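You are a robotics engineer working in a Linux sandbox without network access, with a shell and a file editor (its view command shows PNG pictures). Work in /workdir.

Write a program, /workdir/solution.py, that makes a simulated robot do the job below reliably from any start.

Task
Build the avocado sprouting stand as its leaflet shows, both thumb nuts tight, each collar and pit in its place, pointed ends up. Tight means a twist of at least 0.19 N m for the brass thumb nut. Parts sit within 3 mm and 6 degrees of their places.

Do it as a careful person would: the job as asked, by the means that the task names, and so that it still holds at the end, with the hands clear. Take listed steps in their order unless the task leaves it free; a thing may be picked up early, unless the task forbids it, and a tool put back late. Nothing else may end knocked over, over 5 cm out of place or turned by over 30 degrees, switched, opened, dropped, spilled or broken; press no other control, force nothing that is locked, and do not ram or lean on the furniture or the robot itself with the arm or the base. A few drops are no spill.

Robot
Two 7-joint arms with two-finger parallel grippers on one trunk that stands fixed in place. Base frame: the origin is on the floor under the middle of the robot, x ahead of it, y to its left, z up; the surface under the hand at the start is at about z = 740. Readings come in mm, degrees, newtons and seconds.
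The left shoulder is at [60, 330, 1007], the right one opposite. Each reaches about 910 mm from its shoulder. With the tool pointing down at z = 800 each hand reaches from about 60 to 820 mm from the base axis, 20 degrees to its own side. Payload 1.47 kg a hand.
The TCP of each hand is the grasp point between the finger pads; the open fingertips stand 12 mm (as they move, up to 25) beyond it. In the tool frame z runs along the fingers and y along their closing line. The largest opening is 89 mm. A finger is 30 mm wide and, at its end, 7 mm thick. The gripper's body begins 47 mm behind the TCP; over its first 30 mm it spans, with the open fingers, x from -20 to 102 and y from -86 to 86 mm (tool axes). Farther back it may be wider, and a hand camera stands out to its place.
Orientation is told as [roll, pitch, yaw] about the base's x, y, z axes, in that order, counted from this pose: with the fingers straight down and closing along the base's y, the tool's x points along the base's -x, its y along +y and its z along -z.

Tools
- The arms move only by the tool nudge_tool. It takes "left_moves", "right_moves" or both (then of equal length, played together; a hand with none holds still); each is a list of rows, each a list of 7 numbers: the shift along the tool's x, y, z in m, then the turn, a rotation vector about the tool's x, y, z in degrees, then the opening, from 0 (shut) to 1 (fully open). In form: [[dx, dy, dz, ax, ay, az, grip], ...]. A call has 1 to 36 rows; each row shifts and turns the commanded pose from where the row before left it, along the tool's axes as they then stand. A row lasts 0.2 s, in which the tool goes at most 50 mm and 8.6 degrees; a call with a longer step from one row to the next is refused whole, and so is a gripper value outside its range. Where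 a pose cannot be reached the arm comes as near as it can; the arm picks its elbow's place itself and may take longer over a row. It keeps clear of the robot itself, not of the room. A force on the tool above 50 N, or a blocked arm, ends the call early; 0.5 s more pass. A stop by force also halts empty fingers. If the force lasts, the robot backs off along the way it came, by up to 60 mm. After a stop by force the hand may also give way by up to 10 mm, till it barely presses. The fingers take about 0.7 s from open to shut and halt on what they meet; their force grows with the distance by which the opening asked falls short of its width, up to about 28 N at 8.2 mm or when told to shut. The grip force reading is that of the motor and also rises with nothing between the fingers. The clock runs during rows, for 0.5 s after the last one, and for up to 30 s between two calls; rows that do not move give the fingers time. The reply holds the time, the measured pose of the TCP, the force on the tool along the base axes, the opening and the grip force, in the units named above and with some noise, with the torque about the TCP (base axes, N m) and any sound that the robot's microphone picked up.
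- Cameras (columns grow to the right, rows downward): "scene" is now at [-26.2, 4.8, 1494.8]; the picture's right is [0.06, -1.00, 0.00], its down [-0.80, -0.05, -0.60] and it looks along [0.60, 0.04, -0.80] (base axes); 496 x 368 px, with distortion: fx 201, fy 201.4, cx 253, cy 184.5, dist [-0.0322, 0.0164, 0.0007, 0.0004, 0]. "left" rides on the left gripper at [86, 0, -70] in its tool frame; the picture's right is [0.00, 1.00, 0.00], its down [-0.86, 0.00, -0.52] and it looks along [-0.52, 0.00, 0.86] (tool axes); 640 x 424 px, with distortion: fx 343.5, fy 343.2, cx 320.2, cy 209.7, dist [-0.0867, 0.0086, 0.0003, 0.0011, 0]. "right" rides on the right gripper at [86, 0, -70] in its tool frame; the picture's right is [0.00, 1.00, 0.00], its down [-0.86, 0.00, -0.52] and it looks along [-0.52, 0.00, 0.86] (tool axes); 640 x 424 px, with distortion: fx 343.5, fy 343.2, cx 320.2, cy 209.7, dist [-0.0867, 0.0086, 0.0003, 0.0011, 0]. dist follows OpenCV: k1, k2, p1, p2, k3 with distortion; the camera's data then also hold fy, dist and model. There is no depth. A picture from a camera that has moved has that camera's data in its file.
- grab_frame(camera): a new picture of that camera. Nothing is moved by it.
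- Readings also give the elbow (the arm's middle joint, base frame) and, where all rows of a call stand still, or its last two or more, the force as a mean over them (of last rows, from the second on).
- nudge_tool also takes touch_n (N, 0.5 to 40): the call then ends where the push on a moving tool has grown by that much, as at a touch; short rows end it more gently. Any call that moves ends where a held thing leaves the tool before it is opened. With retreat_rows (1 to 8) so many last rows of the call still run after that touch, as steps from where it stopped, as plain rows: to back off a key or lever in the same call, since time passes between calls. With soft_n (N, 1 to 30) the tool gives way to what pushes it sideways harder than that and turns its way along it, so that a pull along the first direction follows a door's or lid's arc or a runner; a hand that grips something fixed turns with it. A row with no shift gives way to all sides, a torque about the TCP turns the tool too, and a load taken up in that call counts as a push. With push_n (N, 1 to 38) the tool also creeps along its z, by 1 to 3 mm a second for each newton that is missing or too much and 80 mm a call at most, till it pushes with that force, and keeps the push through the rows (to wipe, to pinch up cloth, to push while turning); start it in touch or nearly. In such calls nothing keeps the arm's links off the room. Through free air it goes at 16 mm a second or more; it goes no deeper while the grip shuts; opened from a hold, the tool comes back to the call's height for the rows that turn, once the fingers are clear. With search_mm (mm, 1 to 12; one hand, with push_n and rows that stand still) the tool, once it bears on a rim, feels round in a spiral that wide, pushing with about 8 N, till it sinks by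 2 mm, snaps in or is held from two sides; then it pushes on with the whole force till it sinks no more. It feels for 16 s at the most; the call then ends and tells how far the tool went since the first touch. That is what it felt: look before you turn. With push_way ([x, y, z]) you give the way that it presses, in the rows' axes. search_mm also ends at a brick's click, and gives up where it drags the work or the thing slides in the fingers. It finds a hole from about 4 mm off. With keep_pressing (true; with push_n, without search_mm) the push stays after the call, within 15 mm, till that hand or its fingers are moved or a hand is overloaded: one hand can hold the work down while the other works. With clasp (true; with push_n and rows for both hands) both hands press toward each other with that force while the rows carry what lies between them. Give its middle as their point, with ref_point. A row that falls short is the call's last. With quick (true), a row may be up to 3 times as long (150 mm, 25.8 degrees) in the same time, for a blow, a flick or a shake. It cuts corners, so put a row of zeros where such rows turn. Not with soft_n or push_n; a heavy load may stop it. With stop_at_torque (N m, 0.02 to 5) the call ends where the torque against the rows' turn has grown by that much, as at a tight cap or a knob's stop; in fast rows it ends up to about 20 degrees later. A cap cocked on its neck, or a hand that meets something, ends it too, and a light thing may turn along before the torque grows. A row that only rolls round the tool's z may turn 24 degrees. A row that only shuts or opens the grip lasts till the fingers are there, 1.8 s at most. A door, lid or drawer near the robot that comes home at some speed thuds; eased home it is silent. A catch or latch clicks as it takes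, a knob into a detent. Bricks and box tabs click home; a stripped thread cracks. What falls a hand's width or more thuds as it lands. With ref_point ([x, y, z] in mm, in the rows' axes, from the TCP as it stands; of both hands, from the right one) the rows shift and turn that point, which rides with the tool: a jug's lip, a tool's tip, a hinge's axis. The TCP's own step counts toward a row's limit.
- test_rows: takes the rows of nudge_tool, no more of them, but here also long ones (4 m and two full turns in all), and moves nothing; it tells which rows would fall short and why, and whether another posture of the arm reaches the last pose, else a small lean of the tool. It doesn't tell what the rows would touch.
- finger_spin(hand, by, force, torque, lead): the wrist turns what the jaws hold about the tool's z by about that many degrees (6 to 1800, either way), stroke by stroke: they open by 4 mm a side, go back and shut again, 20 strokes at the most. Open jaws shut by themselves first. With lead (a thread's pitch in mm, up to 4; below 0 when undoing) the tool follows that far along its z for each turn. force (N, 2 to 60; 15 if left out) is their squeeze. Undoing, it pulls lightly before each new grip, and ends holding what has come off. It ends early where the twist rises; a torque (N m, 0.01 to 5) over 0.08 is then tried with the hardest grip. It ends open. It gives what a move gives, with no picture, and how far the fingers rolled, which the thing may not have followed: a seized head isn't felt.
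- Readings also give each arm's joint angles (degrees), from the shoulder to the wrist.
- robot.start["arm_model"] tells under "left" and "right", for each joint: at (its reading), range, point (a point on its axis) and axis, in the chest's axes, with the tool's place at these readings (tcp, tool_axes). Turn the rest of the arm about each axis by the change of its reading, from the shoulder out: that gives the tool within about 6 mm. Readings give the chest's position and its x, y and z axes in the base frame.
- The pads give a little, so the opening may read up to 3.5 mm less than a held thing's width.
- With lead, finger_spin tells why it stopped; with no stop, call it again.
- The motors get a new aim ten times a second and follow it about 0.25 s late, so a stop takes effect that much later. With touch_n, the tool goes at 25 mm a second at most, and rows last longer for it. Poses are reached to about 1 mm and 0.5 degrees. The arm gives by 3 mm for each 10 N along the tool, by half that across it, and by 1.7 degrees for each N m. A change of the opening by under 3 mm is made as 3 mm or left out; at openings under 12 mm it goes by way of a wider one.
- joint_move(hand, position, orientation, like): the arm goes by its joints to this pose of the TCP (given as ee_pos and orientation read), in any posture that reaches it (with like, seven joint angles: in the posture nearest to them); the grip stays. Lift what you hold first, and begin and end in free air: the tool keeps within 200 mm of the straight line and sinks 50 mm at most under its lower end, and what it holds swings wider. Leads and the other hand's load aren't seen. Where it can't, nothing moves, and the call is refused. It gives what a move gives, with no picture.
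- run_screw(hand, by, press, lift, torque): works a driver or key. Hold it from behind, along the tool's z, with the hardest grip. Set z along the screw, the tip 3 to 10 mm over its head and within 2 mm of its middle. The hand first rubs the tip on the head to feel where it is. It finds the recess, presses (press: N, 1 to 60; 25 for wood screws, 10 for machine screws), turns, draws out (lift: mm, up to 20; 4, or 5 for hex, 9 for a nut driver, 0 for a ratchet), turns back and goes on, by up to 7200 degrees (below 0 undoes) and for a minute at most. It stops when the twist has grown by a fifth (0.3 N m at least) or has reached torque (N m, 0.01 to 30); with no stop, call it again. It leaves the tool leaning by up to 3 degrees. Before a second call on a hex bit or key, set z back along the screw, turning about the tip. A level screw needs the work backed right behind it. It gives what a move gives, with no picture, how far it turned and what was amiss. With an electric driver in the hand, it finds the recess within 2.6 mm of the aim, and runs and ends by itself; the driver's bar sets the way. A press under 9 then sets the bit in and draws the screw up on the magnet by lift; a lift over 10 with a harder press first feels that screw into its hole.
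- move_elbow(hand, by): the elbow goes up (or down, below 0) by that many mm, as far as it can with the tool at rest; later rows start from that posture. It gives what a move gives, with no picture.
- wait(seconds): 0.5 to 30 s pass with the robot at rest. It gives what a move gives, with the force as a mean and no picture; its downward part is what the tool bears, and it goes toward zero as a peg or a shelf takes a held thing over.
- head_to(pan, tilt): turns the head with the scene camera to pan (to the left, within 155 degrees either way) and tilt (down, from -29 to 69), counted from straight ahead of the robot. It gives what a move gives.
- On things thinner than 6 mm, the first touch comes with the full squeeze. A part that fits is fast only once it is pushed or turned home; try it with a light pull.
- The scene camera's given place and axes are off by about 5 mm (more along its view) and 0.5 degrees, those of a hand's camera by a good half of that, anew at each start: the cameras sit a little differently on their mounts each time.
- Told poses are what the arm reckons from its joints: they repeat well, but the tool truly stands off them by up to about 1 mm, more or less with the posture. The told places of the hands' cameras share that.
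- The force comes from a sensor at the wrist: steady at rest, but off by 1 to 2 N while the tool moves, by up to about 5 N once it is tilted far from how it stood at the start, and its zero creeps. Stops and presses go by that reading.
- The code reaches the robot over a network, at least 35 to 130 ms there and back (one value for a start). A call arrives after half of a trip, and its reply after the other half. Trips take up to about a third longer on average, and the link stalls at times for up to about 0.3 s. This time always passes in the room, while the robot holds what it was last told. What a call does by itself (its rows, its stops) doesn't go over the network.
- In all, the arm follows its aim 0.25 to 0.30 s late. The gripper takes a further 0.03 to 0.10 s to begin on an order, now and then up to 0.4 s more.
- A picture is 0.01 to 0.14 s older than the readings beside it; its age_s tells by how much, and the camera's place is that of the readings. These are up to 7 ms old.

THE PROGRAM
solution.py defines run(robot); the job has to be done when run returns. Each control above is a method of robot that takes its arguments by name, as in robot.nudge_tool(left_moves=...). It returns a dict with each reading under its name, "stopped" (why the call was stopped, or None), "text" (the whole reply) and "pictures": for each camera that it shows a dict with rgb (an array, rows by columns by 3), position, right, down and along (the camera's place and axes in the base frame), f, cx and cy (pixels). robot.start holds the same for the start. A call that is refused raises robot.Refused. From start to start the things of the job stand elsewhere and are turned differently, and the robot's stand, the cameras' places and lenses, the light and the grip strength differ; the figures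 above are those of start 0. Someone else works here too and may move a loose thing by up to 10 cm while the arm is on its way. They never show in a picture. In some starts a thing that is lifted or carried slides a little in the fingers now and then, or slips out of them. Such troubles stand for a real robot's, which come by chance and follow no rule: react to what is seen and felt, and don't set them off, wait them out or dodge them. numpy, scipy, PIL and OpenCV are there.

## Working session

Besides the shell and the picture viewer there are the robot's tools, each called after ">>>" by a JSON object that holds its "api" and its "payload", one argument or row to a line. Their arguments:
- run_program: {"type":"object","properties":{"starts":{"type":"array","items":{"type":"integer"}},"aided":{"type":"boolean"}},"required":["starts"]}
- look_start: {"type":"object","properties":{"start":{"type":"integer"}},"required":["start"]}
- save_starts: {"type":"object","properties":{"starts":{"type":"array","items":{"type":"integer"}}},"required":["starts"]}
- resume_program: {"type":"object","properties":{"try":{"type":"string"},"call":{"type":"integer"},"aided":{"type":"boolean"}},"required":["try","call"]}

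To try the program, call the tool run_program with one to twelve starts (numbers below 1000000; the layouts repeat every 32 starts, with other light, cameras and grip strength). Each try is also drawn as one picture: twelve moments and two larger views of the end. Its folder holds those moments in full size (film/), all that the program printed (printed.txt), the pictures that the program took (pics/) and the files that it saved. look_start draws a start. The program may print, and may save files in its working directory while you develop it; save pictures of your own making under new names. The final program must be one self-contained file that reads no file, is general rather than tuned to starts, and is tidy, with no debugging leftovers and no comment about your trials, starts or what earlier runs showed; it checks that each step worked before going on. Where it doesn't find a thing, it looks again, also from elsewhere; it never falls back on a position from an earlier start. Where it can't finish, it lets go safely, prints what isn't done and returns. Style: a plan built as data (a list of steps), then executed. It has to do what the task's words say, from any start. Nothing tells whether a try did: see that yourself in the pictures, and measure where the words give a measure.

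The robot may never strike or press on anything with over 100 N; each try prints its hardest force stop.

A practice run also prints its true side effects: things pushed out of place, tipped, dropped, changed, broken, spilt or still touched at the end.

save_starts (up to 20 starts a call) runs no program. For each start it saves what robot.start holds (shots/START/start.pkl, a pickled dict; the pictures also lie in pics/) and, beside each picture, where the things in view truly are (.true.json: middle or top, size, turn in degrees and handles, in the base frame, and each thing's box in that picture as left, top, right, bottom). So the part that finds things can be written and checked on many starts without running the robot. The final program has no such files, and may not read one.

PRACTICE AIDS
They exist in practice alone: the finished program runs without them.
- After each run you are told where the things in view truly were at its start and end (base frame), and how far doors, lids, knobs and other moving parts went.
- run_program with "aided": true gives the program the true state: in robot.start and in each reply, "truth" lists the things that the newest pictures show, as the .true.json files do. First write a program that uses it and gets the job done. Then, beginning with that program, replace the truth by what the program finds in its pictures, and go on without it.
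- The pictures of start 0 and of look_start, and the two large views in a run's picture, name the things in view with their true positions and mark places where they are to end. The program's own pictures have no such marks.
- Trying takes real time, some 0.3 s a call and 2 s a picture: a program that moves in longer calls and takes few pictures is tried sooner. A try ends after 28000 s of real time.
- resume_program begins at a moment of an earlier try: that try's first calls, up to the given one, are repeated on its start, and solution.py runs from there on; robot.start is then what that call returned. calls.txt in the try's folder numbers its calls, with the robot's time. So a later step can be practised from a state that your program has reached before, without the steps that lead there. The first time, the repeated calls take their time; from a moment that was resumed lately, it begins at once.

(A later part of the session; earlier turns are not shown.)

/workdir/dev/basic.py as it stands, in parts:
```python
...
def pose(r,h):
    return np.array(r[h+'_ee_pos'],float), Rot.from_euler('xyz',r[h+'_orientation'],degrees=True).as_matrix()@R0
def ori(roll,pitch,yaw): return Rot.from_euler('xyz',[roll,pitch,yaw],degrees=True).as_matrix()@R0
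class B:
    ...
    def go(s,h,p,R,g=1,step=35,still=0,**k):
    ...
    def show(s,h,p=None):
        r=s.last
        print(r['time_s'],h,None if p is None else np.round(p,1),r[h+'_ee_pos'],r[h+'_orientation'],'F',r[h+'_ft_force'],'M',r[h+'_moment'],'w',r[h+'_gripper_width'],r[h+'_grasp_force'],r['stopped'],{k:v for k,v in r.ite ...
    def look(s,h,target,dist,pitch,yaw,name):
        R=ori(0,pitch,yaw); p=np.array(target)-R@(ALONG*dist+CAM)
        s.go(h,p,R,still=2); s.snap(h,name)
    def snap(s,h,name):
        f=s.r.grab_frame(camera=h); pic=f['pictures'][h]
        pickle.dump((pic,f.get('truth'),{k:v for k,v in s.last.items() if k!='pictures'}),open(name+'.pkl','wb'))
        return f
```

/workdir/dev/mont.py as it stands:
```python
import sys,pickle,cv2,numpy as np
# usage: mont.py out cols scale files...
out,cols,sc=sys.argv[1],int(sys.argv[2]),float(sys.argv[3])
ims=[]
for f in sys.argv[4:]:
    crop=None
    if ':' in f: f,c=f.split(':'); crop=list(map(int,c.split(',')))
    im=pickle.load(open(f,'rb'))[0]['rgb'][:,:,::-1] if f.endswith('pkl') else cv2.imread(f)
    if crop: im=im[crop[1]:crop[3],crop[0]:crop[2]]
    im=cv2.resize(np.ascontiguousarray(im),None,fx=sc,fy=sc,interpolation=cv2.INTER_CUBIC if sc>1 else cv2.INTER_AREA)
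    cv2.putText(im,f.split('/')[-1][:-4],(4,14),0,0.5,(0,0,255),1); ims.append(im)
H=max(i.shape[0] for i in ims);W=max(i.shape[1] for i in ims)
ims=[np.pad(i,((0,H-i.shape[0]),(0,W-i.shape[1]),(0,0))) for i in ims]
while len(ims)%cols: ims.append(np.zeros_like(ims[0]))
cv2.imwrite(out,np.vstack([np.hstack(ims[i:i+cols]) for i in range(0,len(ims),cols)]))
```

View /workdir/pics/m.png

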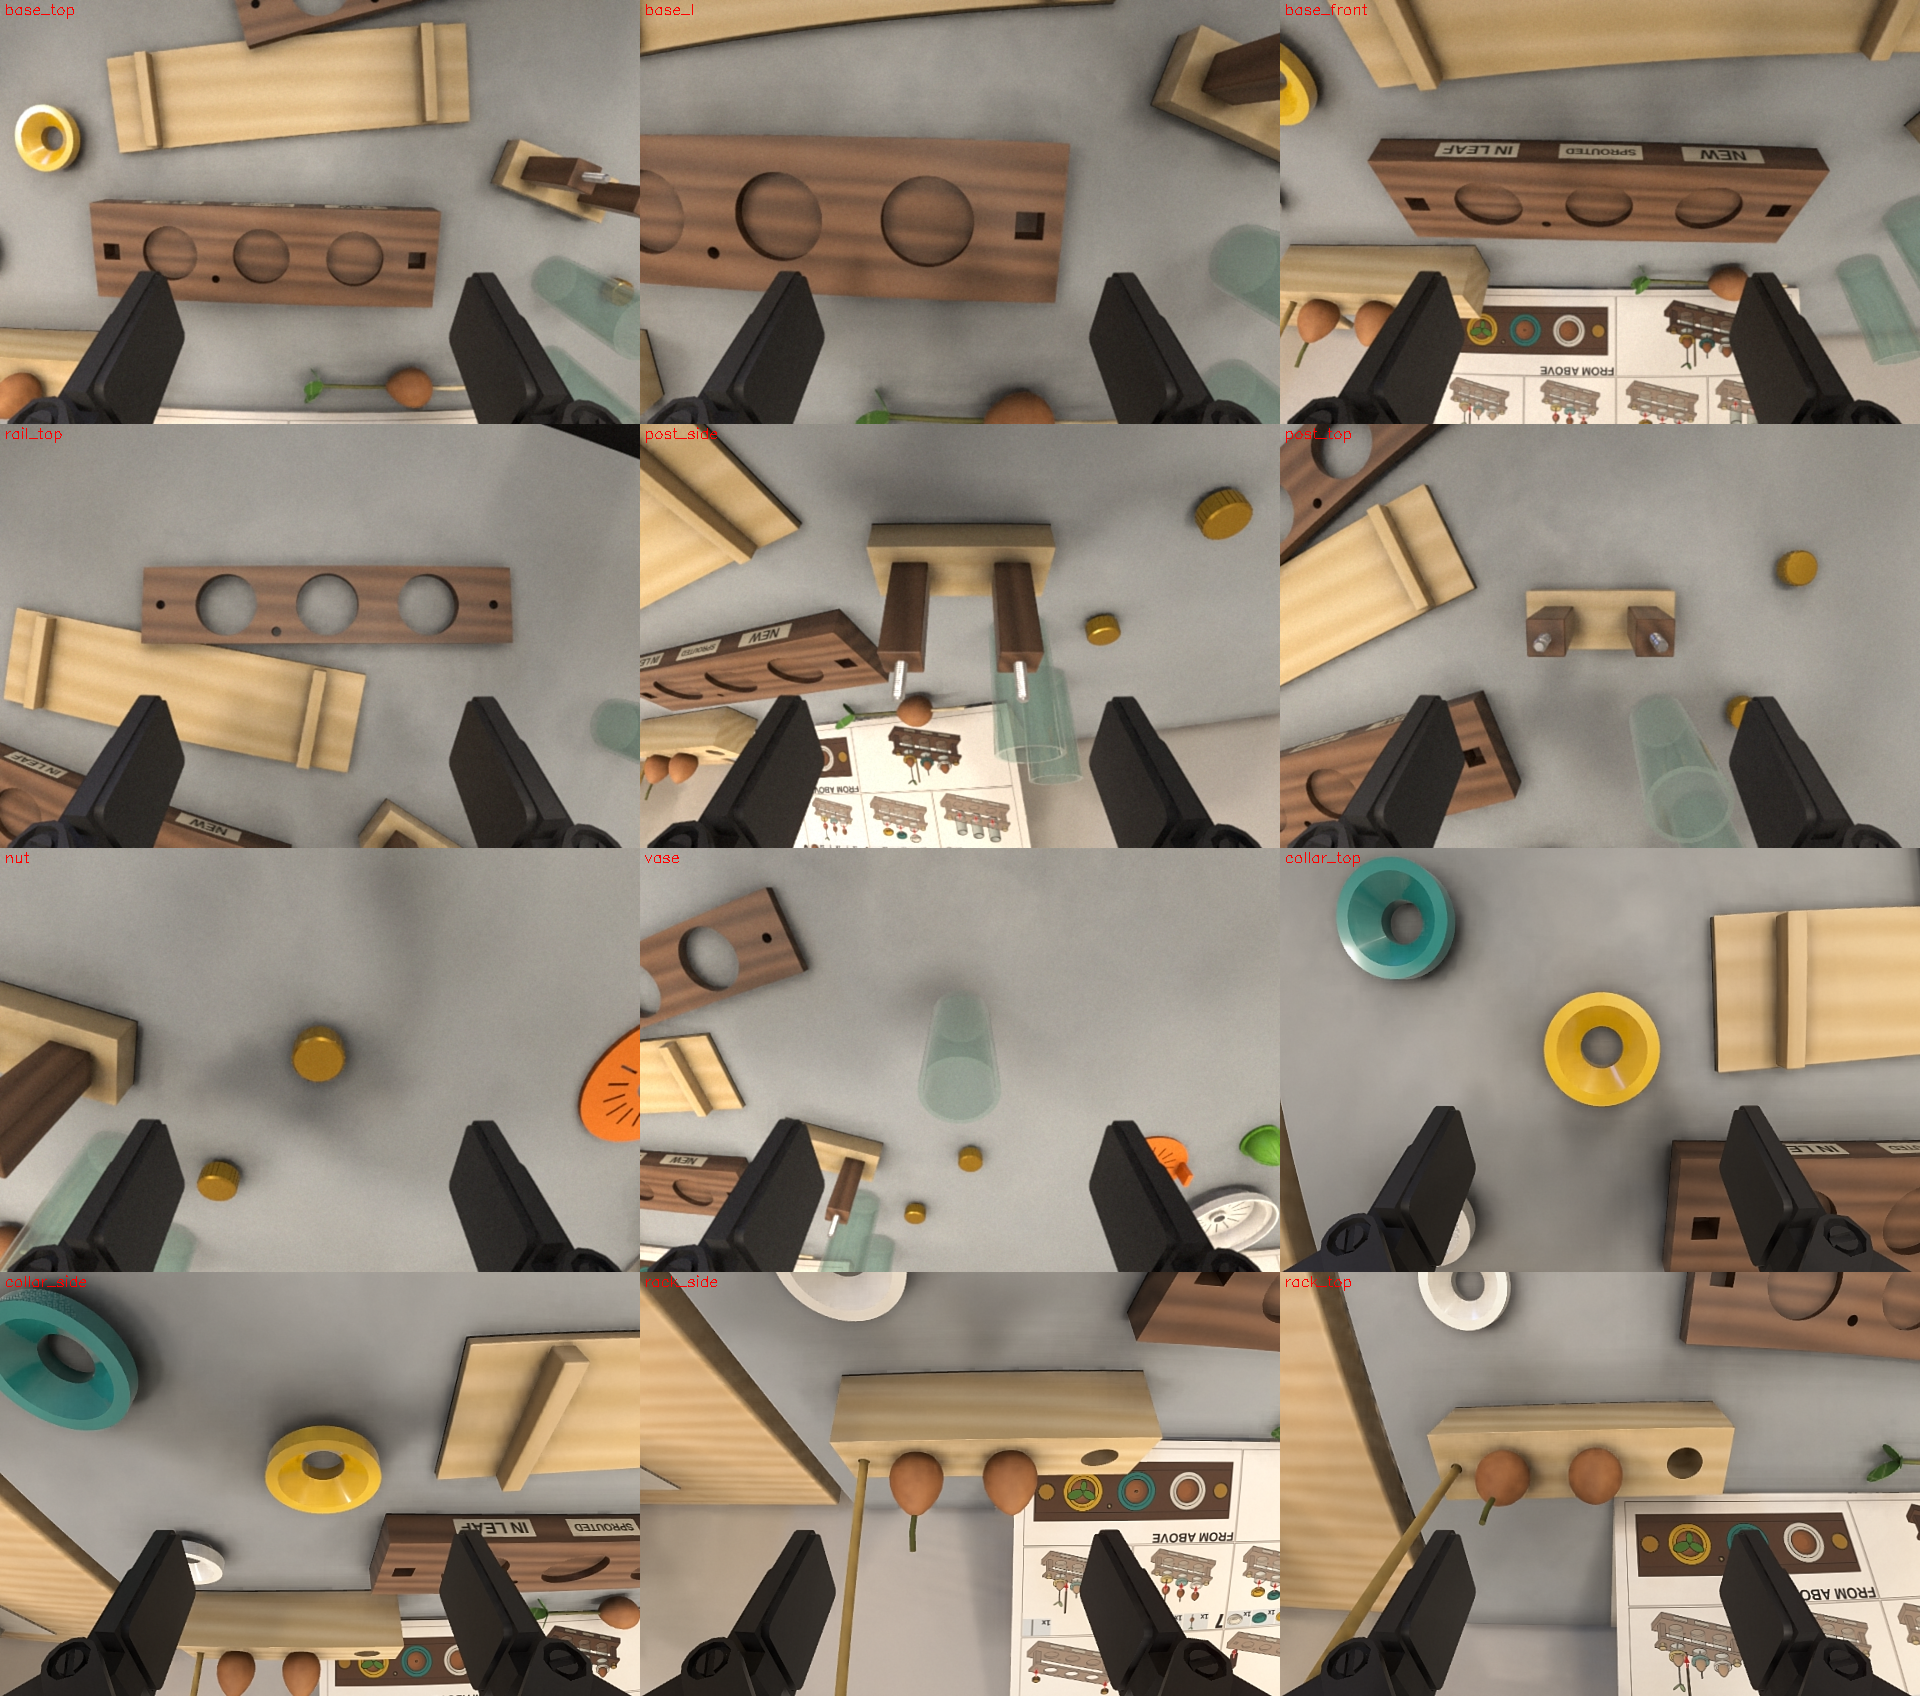

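```bash
cd /workdir; cat > dev/cam.py <<'E'
import numpy as np, cv2, pickle, json
class Cam:
    def __init__(s,pic):
        s.rgb=pic['rgb']; s.p=np.array(pic['position'],float)
        M=np.array([pic['right'],pic['down'],pic['along']],float); u,_,vt=np.linalg.svd(M); s.R=u@vt
        s.K=np.array([[pic['f'],0,pic['cx']],[0,pic.get('fy',pic['f']),pic['cy']],[0,0,1.]]); s.d=np.array(pic['dist'],float)
    def px(s,P):
        q=(np.asarray(P,float)-s.p)@s.R.T; z=np.maximum(q[...,2],1e-3); x=q[...,0]/z; y=q[...,1]/z
        r2=np.minimum(x*x+y*y,3); k1,k2,p1,p2,k3=s.d; g=1+r2*(k1+r2*(k2+r2*k3))
        return np.stack([s.K[0,0]*(x*g+2*p1*x*y+p2*(r2+2*x*x))+s.K[0,2], s.K[1,1]*(y*g+p1*(r2+2*y*y)+2*p2*x*y)+s.K[1,2]],-1)
    def ray(s,uv):
        uv=np.asarray(uv,float); n=cv2.undistortPointsIter(uv.reshape(-1,1,2),s.K,s.d,None,None,(3,30,1e-6)).reshape(-1,2)
        d=np.c_[n,np.ones(len(n))]@s.R; return (d/np.linalg.norm(d,axis=1,keepdims=True)).reshape(uv.shape[:-1]+(3,))
    def at(s,uv,z):
        d=s.ray(uv); return s.p+d*((z-s.p[2])/d[...,2])[...,None]
    def rect(s,o,ex,ey,hx,hy,res):
        a,b=np.meshgrid(np.arange(-hx,hx+1e-6,res),np.arange(-hy,hy+1e-6,res))
        uv=s.px(np.array(o)+a[...,None]*np.array(ex)+b[...,None]*np.array(ey)).astype(np.float32)
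        return cv2.remap(s.rgb,uv[...,0],uv[...,1],cv2.INTER_CUBIC)
def load(f): return Cam(pickle.load(open(f,'rb'))[0])
def loadpng(f):
    j=json.load(open(f[:-4]+'.json')); j['rgb']=cv2.imread(f)[:,:,::-1].copy(); return Cam(j)
def grid(im,hx,hy,res,step=10):
    im=np.ascontiguousarray(im[:,:,::-1])
    for x in range(-(int(hx)//step)*step,int(hx)+1,step):
        u=int(round((x+hx)/res)); cv2.line(im,(u,0),(u,8),(0,0,255),1); cv2.putText(im,str(x),(u-10,20),0,0.33,(0,0,255),1)
        for y in range(-(int(hy)//step)*step,int(hy)+1,step): cv2.circle(im,(u,int(round((y+hy)/res))),1,(0,255,0),-1)
    for y in range(-(int(hy)//step)*step,int(hy)+1,step):
        cv2.putText(im,str(y),(0,int(round((y+hy)/res))+3),0,0.33,(0,0,255),1)
    return im
E
python3 - <<'E'
import sys; sys.path.insert(0,'/workdir/dev')
from cam import *
D='/workdir/runs/005_start1/'
def ax(y): y=np.radians(y); return np.array([np.cos(y),np.sin(y),0]),np.array([-np.sin(y),np.cos(y),0])
ims=[]
for f,o,y in [('base_top',[634,4,762],-91),('base_l',[634,4,762],-91),('rail_top',[398,127,752.5],-75)]:
    c=load(D+f+'.pkl'); ex,ey=ax(y); ims.append(grid(c.rect(o,ex,-ey,155,46,0.2),155,46,0.2))
cv2.imwrite('/workdir/pics/m.png',np.vstack(ims))
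for f in ['base_top','collar_top']:
    p,_,r=pickle.load(open(D+f+'.pkl','rb')); print({k:v for k,v in p.items() if k!='rgb'})
from basic import *
for s in range(0,32,3):
    st=pickle.load(open(f'/workdir/shots/{s}/start.pkl','rb'))
    for h in ('left','right'):
        p,R=pose(st,h); pic=st['pictures'][h]; print(s,h,np.round(R.T@(pic['position']-p),1),np.round(R.T@pic['along'],3),pic['f'],pic['cx'],pic['cy'],pic['rgb'].shape, st['pictures']['scene']['f'],st['pictures']['scene']['position'],st['chest position'])
E
```

```text
{'position': array([ 546.9,   50.8, 1044.4]), 'right': array([ 1.9e-03,  1.0e+00, -8.0e-04]), 'down': array([ 0.9866, -0.0018,  0.1631]), 'along': array([ 0.1631, -0.0011, -0.9866]), 'f': 343.5, 'cx': 320.2, 'cy': 209.7, 'fy': 343.2, 'dist': array([-0.0867,  0.0086,  0.0003,  0.0011,  0.    ]), 'model': 'radial', 'age_s': 0.108}
{'position': array([ 498. , -183.3,  915.7]), 'right': array([-0.0052,  1.    , -0.0021]), 'down': array([0.9801, 0.0056, 0.1984]), 'along': array([ 0.1984, -0.001 , -0.9802]), 'f': 343.5, 'cx': 320.2, 'cy': 209.7, 'fy': 343.2, 'dist': array([-0.0867,  0.0086,  0.0003,  0.0011,  0.    ]), 'model': 'radial', 'age_s': 0.089}
0 left [ 85.4  -1.3 -70.8] [-0.517 -0.001  0.856] 343.5 320.2 209.7 (424, 640, 3) 201.0 [ -26.2    4.8 1494.8] [-0.0, -0.2, 1007.0]
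0 right [ 86.2  -0.5 -69.7] [-0.516  0.     0.857] 343.5 320.2 209.7 (424, 640, 3) 201.0 [ -26.2    4.8 1494.8] [-0.0, -0.2, 1007.0]
3 left [ 86.   -1.3 -70.9] [-0.518 -0.001  0.856] 343.5 320.2 209.7 (424, 640, 3) 206.6 [ -23.5   11.8 1499.5] [0.1, 0.2, 1006.8]
3 right [ 86.3  -0.3 -69.3] [-0.518 -0.     0.856] 343.5 320.2 209.7 (424, 640, 3) 206.6 [ -23.5   11.8 1499.5] [0.1, 0.2, 1006.8]
6 left [ 85.8  -1.3 -71. ] [-0.518  0.     0.856] 343.5 320.2 209.7 (424, 640, 3) 197.0 [-2.5000e+01 -1.1000e+00  1.4962e+03] [-0.0, 0.1, 1007.0]
6 right [ 86.2  -0.2 -69.5] [-0.518 -0.001  0.855] 343.5 320.2 209.7 (424, 640, 3) 197.0 [-2.5000e+01 -1.1000e+00  1.4962e+03] [-0.0, 0.1, 1007.0]
9 left [ 85.7  -1.3 -70.9] [-0.517  0.     0.856] 343.5 320.2 209.7 (424, 640, 3) 220.2 [ -26.8    1.6 1494. ] [0.1, -0.1, 1007.0]
9 right [ 86.2  -0.2 -69.7] [-0.517 -0.     0.856] 343.5 320.2 209.7 (424, 640, 3) 220.2 [ -26.8    1.6 1494. ] [0.1, -0.1, 1007.0]
12 left [ 85.8  -1.1 -71.2] [-0.517 -0.001  0.856] 343.5 320.2 209.7 (424, 640, 3) 261.9 [-2.6400e+01  1.3000e+00  1.4944e+03] [-0.0, -0.1, 1007.0]
12 right [ 86.2  -0.6 -69.2] [-0.518 -0.001  0.856] 343.5 320.2 209.7 (424, 640, 3) 261.9 [-2.6400e+01  1.3000e+00  1.4944e+03] [-0.0, -0.1, 1007.0]
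15 left [ 85.7  -1.4 -71. ] [-0.517  0.001  0.856] 343.5 320.2 209.7 (424, 640, 3) 216.1 [ -16.1  -13.6 1510.9] [0.0, 0.1, 1007.0]
15 right [ 86.3  -0.5 -69.5] [-0.516  0.001  0.857] 343.5 320.2 209.7 (424, 640, 3) 216.1 [ -16.1  -13.6 1510.9] [0.0, 0.1, 1007.0]
18 left [ 86.   -1.1 -71.2] [-0.518  0.     0.855] 343.5 320.2 209.7 (424, 640, 3) 195.0 [ -24.9  -11.  1497.5] [-0.1, -0.0, 1006.9]
18 right [ 86.3  -0.5 -69.5] [-0.518 -0.     0.856] 343.5 320.2 209.7 (424, 640, 3) 195.0 [ -24.9  -11.  1497.5] [-0.1, -0.0, 1006.9]
21 left [ 85.6  -1.2 -70.9] [-0.519 -0.001  0.855] 343.5 320.2 209.7 (424, 640, 3) 250.9 [-2.3800e+01 -7.0000e-01  1.4979e+03] [-0.1, -0.0, 1007.3]
21 right [ 87.2  -0.5 -69.3] [-0.518 -0.001  0.855] 343.5 320.2 209.7 (424, 640, 3) 250.9 [-2.3800e+01 -7.0000e-01  1.4979e+03] [-0.1, -0.0, 1007.3]
24 left [ 86.   -1.1 -71. ] [-0.518 -0.     0.855] 343.5 320.2 209.7 (424, 640, 3) 236.9 [ -23.6    3.1 1498.2] [-0.0, 0.1, 1007.0]
24 right [ 86.1  -0.1 -69.6] [-0.518 -0.     0.856] 343.5 320.2 209.7 (424, 640, 3) 236.9 [ -23.6    3.1 1498.2] [-0.0, 0.1, 1007.0]
27 left [ 85.9  -1.3 -70.8] [-0.517 -0.001  0.856] 343.5 320.2 209.7 (424, 640, 3) 197.8 [ -26.2    6.1 1495.1] [-0.0, 0.1, 1007.1]
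27 right [ 86.3  -0.5 -69.5] [-0.518 -0.001  0.855] 343.5 320.2 209.7 (424, 640, 3) 197.8 [ -26.2    6.1 1495.1] [-0.0, 0.1, 1007.1]
30 left [ 85.8  -1.1 -70.9] [-0.518 -0.001  0.856] 343.5 320.2 209.7 (424, 640, 3) 255.8 [ -24.6    7.5 1497.2] [0.0, 0.1, 1007.0]
30 right [ 86.5  -0.4 -69.7] [-0.517 -0.001  0.856] 343.5 320.2 209.7 (424, 640, 3) 255.8 [ -24.6    7.5 1497.2] [0.0, 0.1, 1007.0]
```

View /workdir/pics/m.png

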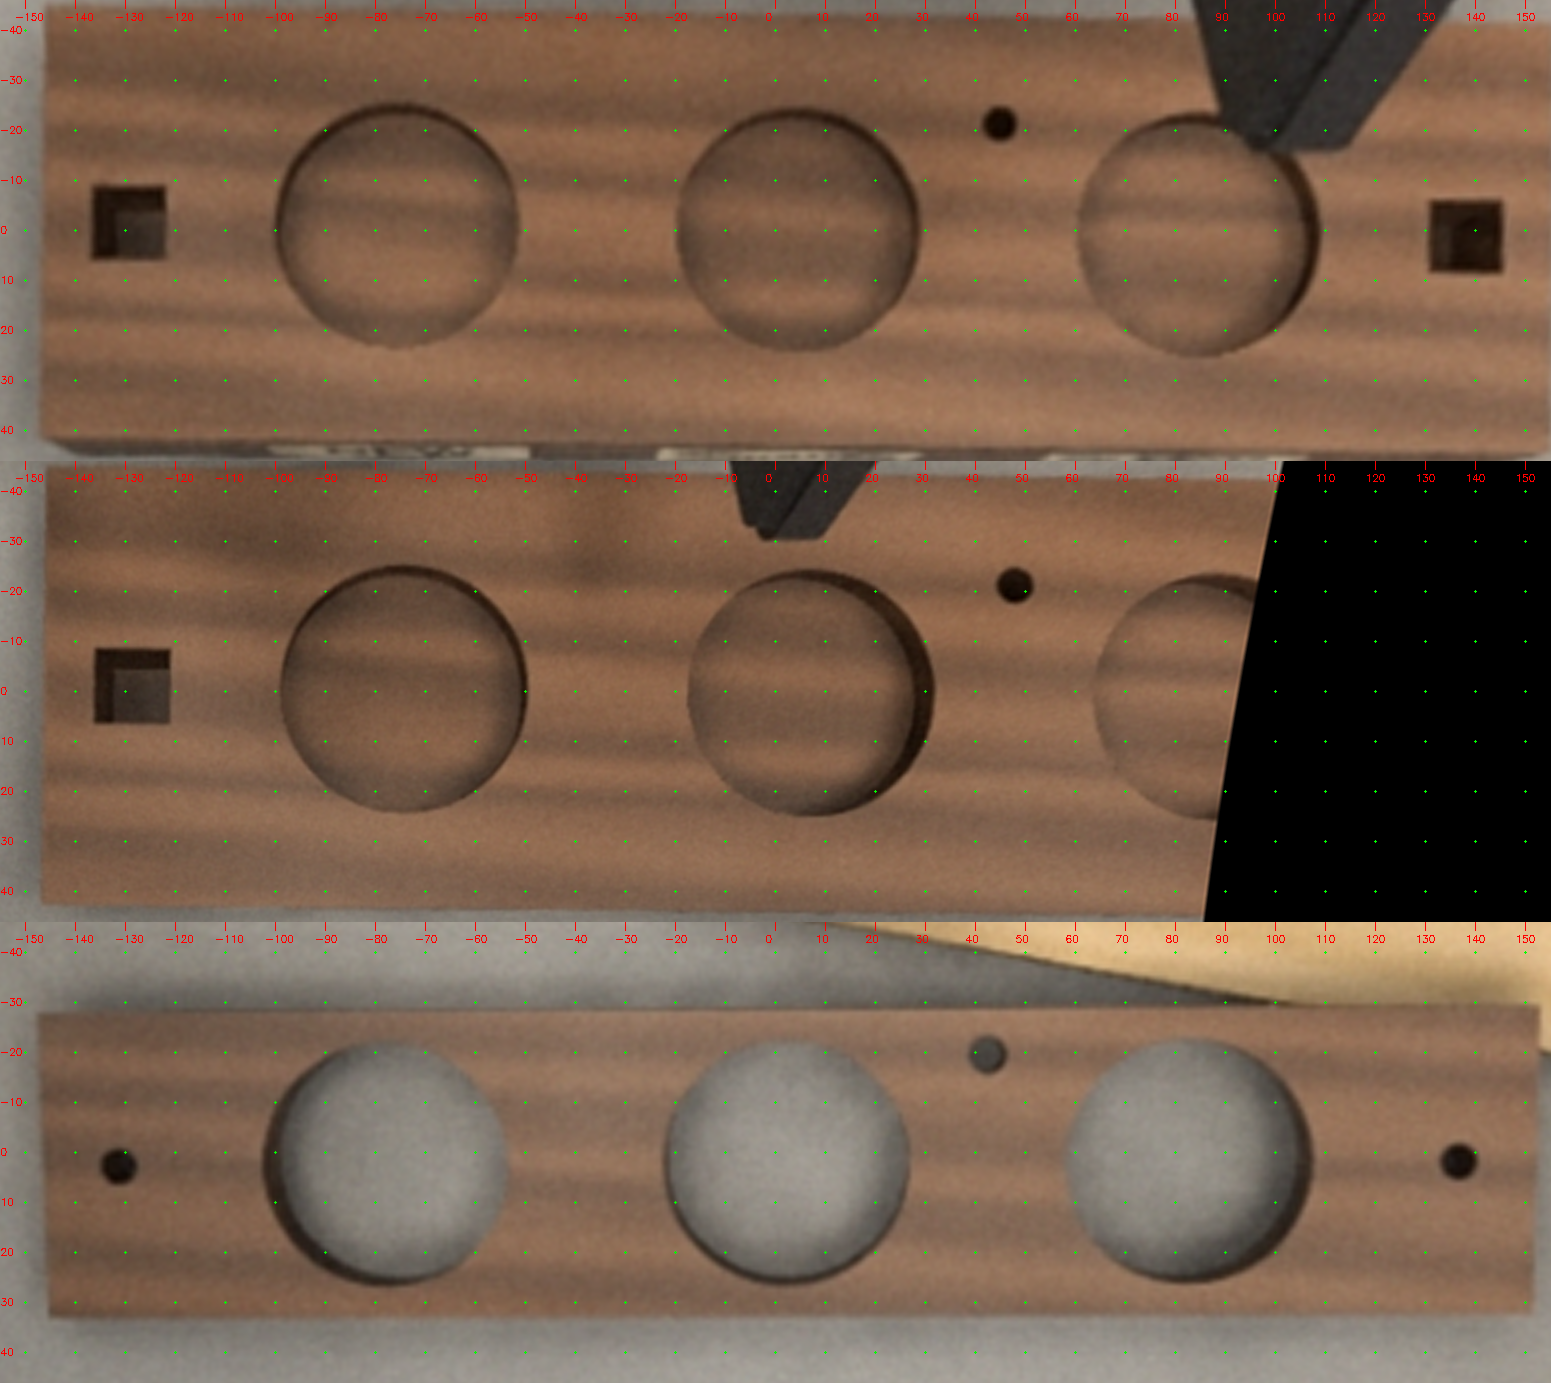

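```bash
cd /workdir
cat dev/basic.py > solution.py; cat >> solution.py <<'E'
def run(robot):
    b=B(robot)
    b.go('left',[450,150,950],ori(0,0,0),still=2)
    for i in range(4):
        b.last=robot.nudge_tool(left_moves=[[0,0,0,0,0,0,1]]); b.show('left')
    for i in range(8):
        b.last=robot.nudge_tool(left_moves=[[0.0003,0,0,0,0,0,1]]); b.show('left')
    for i in range(4):
        b.last=robot.nudge_tool(left_moves=[[0,0,0.002,0,0,0,1]]); b.show('left')
    for i in range(5):
        b.go('left',[460,160,950],ori(0,0,0),still=0)
    b.last=robot.wait(seconds=1); b.show('left')
    # right camera looks at the left gripper
    b.go('left',[450,100,900],ori(0,0,90),still=2)
    b.go('right',[450,-230,1000],ori(0,0,-90))
    b.go('right',[450,-230,1000],ori(0,0,-180))
    b.go('right',[450,-230,1000],ori(0,0,-270))
    b.look('right',[450,100,950],330,-55,90,'g_open')
    for g in (0.52,0.1):
        b.go('left',[450,100,900],ori(0,0,90),g=g,still=5); b.snap('right','g_%d'%(g*100)); b.snap('left','own_%d'%(g*100))
    b.go('left',[450,100,900],ori(0,0,180),g=1,still=2); b.snap('right','g_side')
    print(robot.test_rows(left_moves=[[0.1,0,0,0,0,0,1],[0,0.5,0,0,0,0,1],[0,0,0,0,0,170,1]])['text'])
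    print(robot.test_rows(left_moves=[[0,0,0,0,0,170,1],[0,0,0,0,0,100,1]])['text'])
    b.go('right',[400,-330,1000],ori(0,0,90))
    b.go('right',[400,-330,1000],ori(0,0,180))
    b.go('right',[400,-330,1000],ori(0,0,270))
    b.go('right',[400,-330,1000],ori(0,0,-20))
    b.go('left',[450,200,1000],ori(0,0,90))
    b.go('left',[450,200,1000],ori(0,0,0))
    b.look('right',[533,-183,750],170,-38,0,'collar_side')
E
```

```text
(no output)
```

>>> {"api": "run_program", "payload": {
  "starts": [1]
}}

```text
start 1: the program ran to its end; ended at 65 s after 47 calls; force stops 0; side effects: none; picture: runs/006_start1/film.png
truly, at the start (base frame, mm): sprouting stand base middle [634.0, 4.0, 751.0], turned -91.0 degrees; stand post middle [581.0, 282.0, 791.0], turned -109.0 degrees; stand post middle [562.0, 229.0, 791.0], turned -109.0 degrees; vase rail middle [398.0, 127.0, 748.0], turned -75.0 degrees; glass vase middle [430.0, 389.0, 790.0], turned -139.0 degrees; white pit collar middle [635.0, -285.0, 749.0], turned 156.0 degrees; bare avocado pit middle [746.0, -203.0, 809.0], turned -89.0 degrees; glass vase middle [756.0, 279.0, 790.0], turned -4.0 degrees; teal pit collar middle [470.0, -282.0, 749.0], turned 123.0 degrees; sprouted avocado pit middle [747.0, -263.0, 807.0], turned -89.0 degrees; glass vase middle [664.0, 272.0, 790.0], turned -86.0 degrees; yellow pit collar middle [533.0, -183.0, 749.0], turned -114.0 degrees; leafy avocado pit middle [764.0, 116.0, 755.0], turned 2.0 degrees; bamboo stake middle [748.0, -299.0, 852.0], turned -89.0 degrees; brass thumb nut middle [583.0, 398.0, 748.0], turned 37.0 degrees; brass thumb nut middle [675.0, 335.0, 748.0], turned -171.0 degrees
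truly, at the end (base frame, mm): sprouting stand base middle [634.0, 4.0, 751.0], turned -91.0 degrees; stand post middle [581.0, 282.0, 791.0], turned -109.0 degrees; stand post middle [562.0, 229.0, 791.0], turned -109.0 degrees; vase rail middle [398.0, 127.0, 748.0], turned -75.0 degrees; glass vase middle [430.0, 389.0, 790.0], turned -139.0 degrees; white pit collar middle [635.0, -285.0, 749.0], turned 156.0 degrees; bare avocado pit middle [746.0, -203.0, 809.0], turned -89.0 degrees; glass vase middle [756.0, 279.0, 790.0], turned -4.0 degrees; teal pit collar middle [470.0, -282.0, 749.0], turned 123.0 degrees; sprouted avocado pit middle [747.0, -263.0, 807.0], turned -89.0 degrees; glass vase middle [664.0, 272.0, 790.0], turned -86.0 degrees; yellow pit collar middle [533.0, -183.0, 749.0], turned -114.0 degrees; leafy avocado pit middle [764.0, 116.0, 755.0], turned 2.0 degrees; bamboo stake middle [748.0, -299.0, 852.0], turned -89.0 degrees; brass thumb nut middle [583.0, 398.0, 748.0], turned 37.0 degrees; brass thumb nut middle [675.0, 335.0, 748.0], turned -171.0 degrees
.] [459.9, 160.6, 949.9] [0.0, 0.0, 0.0] F [0.1, -0.1, -0.1] M [0.02, 0.01, 0.0] w 88.8 0.1 None {}
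21.9 left None [459.8, 160.5, 949.8] [0.0, 0.0, 0.0] F [0.1, -0.1, -0.2] M [0.01, 0.02, 0.0] w 88.8 0.1 None {}
25.3 left [450. 100. 900.] [450.2, 99.1, 901.6] [0.1, 0.0, 89.9] F [0.1, 0.2, 0.2] M [-0.02, 0.01, 0.0] w 88.8 0.1 None {}
28.4 right [ 450. -230. 1000.] [449.2, -230.0, 999.9] [0.1, -0.1, -90.1] F [-0.2, -0.2, -0.2] M [0.03, -0.03, -0.01] w 88.8 0.0 None {}
31.5 right [ 450. -230. 1000.] [450.7, -230.2, 1000.0] [0.0, 0.1, 180.0] F [-0.1, -0.1, -0.1] M [0.03, -0.02, 0.0] w 88.8 0.0 None {}
34.6 right [ 450. -230. 1000.] [449.7, -229.7, 1000.0] [0.0, 0.0, 90.2] F [0.1, -0.3, -0.1] M [0.04, -0.01, -0.01] w 88.8 0.0 None {}
37.1 right [ 450.  -122.6 1002.6] [450.4, -122.6, 1002.8] [0.5, -55.1, 89.3] F [-0.2, 1.5, 1.0] M [-0.27, -0.04, -0.02] w 88.8 0.0 None {}
39.1 left [450. 100. 900.] [450.2, 100.4, 899.6] [0.0, 0.0, 89.8] F [0.2, -0.1, 0.1] M [0.03, 0.02, 0.01] w 46.5 0.0 None {}
41.3 left [450. 100. 900.] [450.1, 99.5, 899.5] [0.0, 0.0, 90.3] F [0.1, 0.0, 0.1] M [0.02, 0.02, 0.0] w 8.7 0.0 None {}
45.0 left [450. 100. 900.] [449.6, 100.4, 900.1] [-0.2, 0.1, 179.9] F [0.2, 0.0, -0.1] M [0.01, 0.03, 0.0] w 88.3 0.2 None {}
left hand would fall short: row 2, 3 (row 2: the arm is stretched; short by 215.0 mm and 0.0 degrees; no clear posture reaches the last pose from here)
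left hand would fall short: row 2 (row 2: joint 7 at its end (1 is at the shoulder); short by 2.0 mm and 11.0 degrees; another posture of the arm reaches the last pose)
47.6 right [ 400. -330. 1000.] [400.7, -330.0, 1000.8] [-0.1, -0.1, 90.0] F [0.1, -0.4, 0.2] M [0.05, 0.01, -0.01] w 88.8 0.0 None {}
50.6 right [ 400. -330. 1000.] [399.9, -330.5, 998.6] [0.2, 0.1, -179.7] F [-0.5, 0.0, 0.0] M [-0.02, -0.07, 0.0] w 88.8 0.0 None {}
53.7 right [ 400. -330. 1000.] [399.9, -330.2, 1000.3] [-0.3, 0.0, -89.9] F [-0.1, -0.2, -0.2] M [0.04, -0.03, 0.0] w 88.8 0.1 None {}
56.2 right [ 400. -330. 1000.] [399.8, -329.8, 999.8] [0.2, -0.1, -20.0] F [0.1, -0.1, -0.1] M [0.01, 0.0, 0.0] w 88.8 0.0 None {}
59.3 left [ 450.  200. 1000.] [450.7, 200.0, 999.6] [-0.2, 0.5, 90.0] F [-0.2, -0.1, -0.2] M [0.02, -0.03, 0.0] w 88.3 0.0 None {}
62.4 left [ 450.  200. 1000.] [449.5, 200.0, 998.8] [0.1, 0.1, -0.2] F [0.0, -0.3, -0.2] M [0.05, 0.0, 0.0] w 88.3 0.1 None {}
65.1 right [ 485.  -183.   808.3] [484.2, -182.9, 808.7] [0.2, -38.0, 0.1] F [-0.3, 2.1, -0.7] M [-0.26, -0.09, -0.18] w 88.8 0.0 None {}
```

```bash
cd /workdir; cd runs/006_start1; cut -c1-130 printed.txt | head -24; python3 ../../dev/mont.py ../../pics/m.png 3 1 g_open.pkl g_52.pkl g_10.pkl g_side.pkl own_10.pkl collar_side.pkl
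```

```text
1.6 left [450. 150. 950.] [449.7, 149.9, 949.6] [0.0, 0.0, 0.0] F [-0.1, 0.0, -0.1] M [0.0, -0.01, 0.01] w 88.8 0.2 None {}
2.5 left None [449.7, 149.9, 949.8] [0.0, 0.0, 0.0] F [0.0, -0.1, -0.1] M [0.02, 0.01, 0.0] w 88.8 0.1 None {}
3.4 left None [449.7, 150.0, 949.7] [0.0, 0.0, 0.0] F [0.0, -0.1, -0.1] M [0.01, 0.0, 0.01] w 88.8 0.0 None {}
4.4 left None [449.7, 150.0, 949.8] [0.0, 0.0, 0.0] F [0.1, -0.1, -0.1] M [0.02, 0.01, 0.01] w 88.8 0.1 None {}
5.2 left None [449.7, 150.0, 949.7] [0.0, 0.0, 0.0] F [0.0, 0.0, -0.1] M [0.01, -0.01, 0.01] w 88.8 0.1 None {}
6.1 left None [449.7, 150.0, 949.7] [0.0, 0.0, 0.0] F [0.2, -0.1, 0.0] M [0.02, 0.03, 0.01] w 88.8 0.1 None {}
7.0 left None [449.7, 150.0, 949.7] [0.0, 0.0, 0.0] F [0.1, 0.0, -0.2] M [0.01, 0.01, 0.01] w 88.8 0.1 None {}
7.9 left None [448.6, 150.0, 949.7] [0.0, 0.0, 0.0] F [0.1, -0.1, -0.1] M [0.02, 0.01, 0.0] w 88.8 0.2 None {}
8.7 left None [448.7, 150.0, 949.9] [0.0, 0.0, 0.0] F [0.0, 0.0, 0.0] M [0.0, 0.0, 0.0] w 88.8 0.1 None {}
9.6 left None [448.7, 150.0, 949.8] [0.0, 0.0, 0.0] F [0.1, 0.0, 0.0] M [0.01, 0.01, 0.0] w 88.8 0.0 None {}
10.4 left None [448.7, 150.0, 949.8] [0.0, 0.0, 0.0] F [0.1, 0.0, -0.1] M [0.01, 0.02, 0.0] w 88.8 0.2 None {}
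11.3 left None [447.7, 149.9, 949.7] [0.0, 0.0, 0.0] F [0.3, -0.1, -0.1] M [0.03, 0.04, 0.01] w 88.8 0.0 None {}
12.2 left None [447.8, 150.0, 949.7] [0.0, 0.0, 0.0] F [0.2, -0.1, -0.1] M [0.02, 0.03, 0.01] w 88.8 0.0 None {}
13.1 left None [447.8, 150.0, 947.6] [0.0, 0.0, 0.0] F [0.2, 0.1, 0.0] M [-0.01, 0.02, 0.0] w 88.8 0.0 None {}
13.9 left None [447.5, 150.2, 945.9] [0.0, 0.0, 0.0] F [0.3, 0.2, 0.1] M [-0.01, 0.04, 0.0] w 88.8 0.0 None {}
14.8 left None [447.4, 150.2, 943.8] [0.0, 0.0, 0.0] F [0.2, -0.1, 0.0] M [0.03, 0.04, 0.01] w 88.8 0.0 None {}
15.7 left None [447.8, 149.9, 941.4] [0.0, 0.0, 0.0] F [0.2, 0.1, 0.1] M [-0.01, 0.03, 0.01] w 88.8 0.1 None {}
16.6 left [460. 160. 950.] [459.4, 160.0, 949.9] [0.0, 0.1, 0.0] F [0.3, 0.3, -0.3] M [-0.03, 0.05, 0.01] w 88.8 0.1 None {}
17.6 left [460. 160. 950.] [460.6, 159.5, 949.7] [0.0, 0.1, 0.0] F [0.0, 0.0, -0.1] M [0.0, 0.01, 0.0] w 88.8 0.1 None {}
18.5 left [460. 160. 950.] [459.7, 160.5, 951.4] [0.0, 0.0, 0.0] F [0.1, 0.1, -0.2] M [0.0, 0.02, 0.01] w 88.8 0.1 None {}
19.4 left [460. 160. 950.] [460.0, 160.0, 949.0] [0.0, 0.0, 0.1] F [0.1, -0.1, -0.2] M [0.02, 0.02, 0.0] w 88.8 0.1 None {}
20.2 left [460. 160. 950.] [459.9, 160.6, 949.9] [0.0, 0.0, 0.0] F [0.1, -0.1, -0.1] M [0.02, 0.01, 0.0] w 88.8 0.1 None {}
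21.9 left None [459.8, 160.5, 949.8] [0.0, 0.0, 0.0] F [0.1, -0.1, -0.2] M [0.01, 0.02, 0.0] w 88.8 0.1 None {}
25.3 left [450. 100. 900.] [450.2, 99.1, 901.6] [0.1, 0.0, 89.9] F [0.1, 0.2, 0.2] M [-0.02, 0.01, 0.0] w 88.8 0.1 None {}
```

View /workdir/pics/m.png

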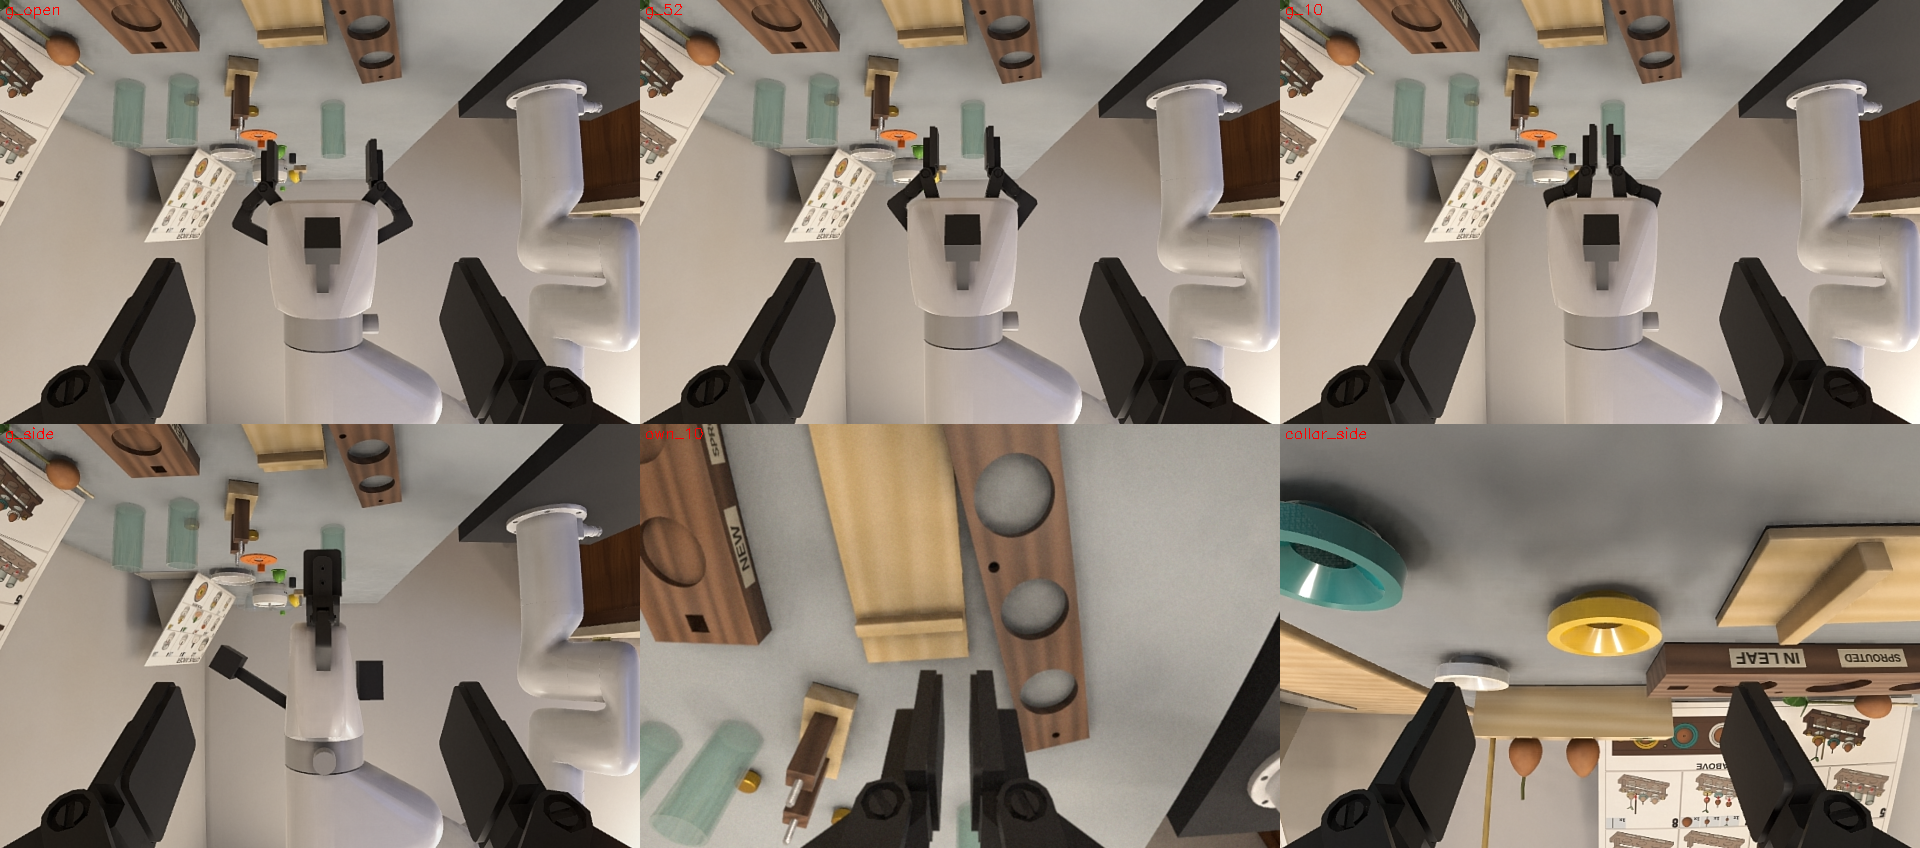

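```bash
cd /workdir; python3 - <<'E'
import sys; sys.path.insert(0,'/workdir/dev')
from cam import *; from basic import pose
D='/workdir/runs/006_start1/'
ims=[]
for f,k in [('g_open',1),('g_52',1),('g_10',1),('g_side',0)]:
    pic,_,r=pickle.load(open(D+f+'.pkl','rb')); c=Cam(pic); p,R=pose(r,'left')
    ims.append(grid(c.rect(p-R[:,2]*80,R[:,k],R[:,2],110,110,0.46),110,110,0.46,20))
cv2.imwrite('/workdir/pics/m.png',np.hstack(ims))
E
```

```text
(no output)
```

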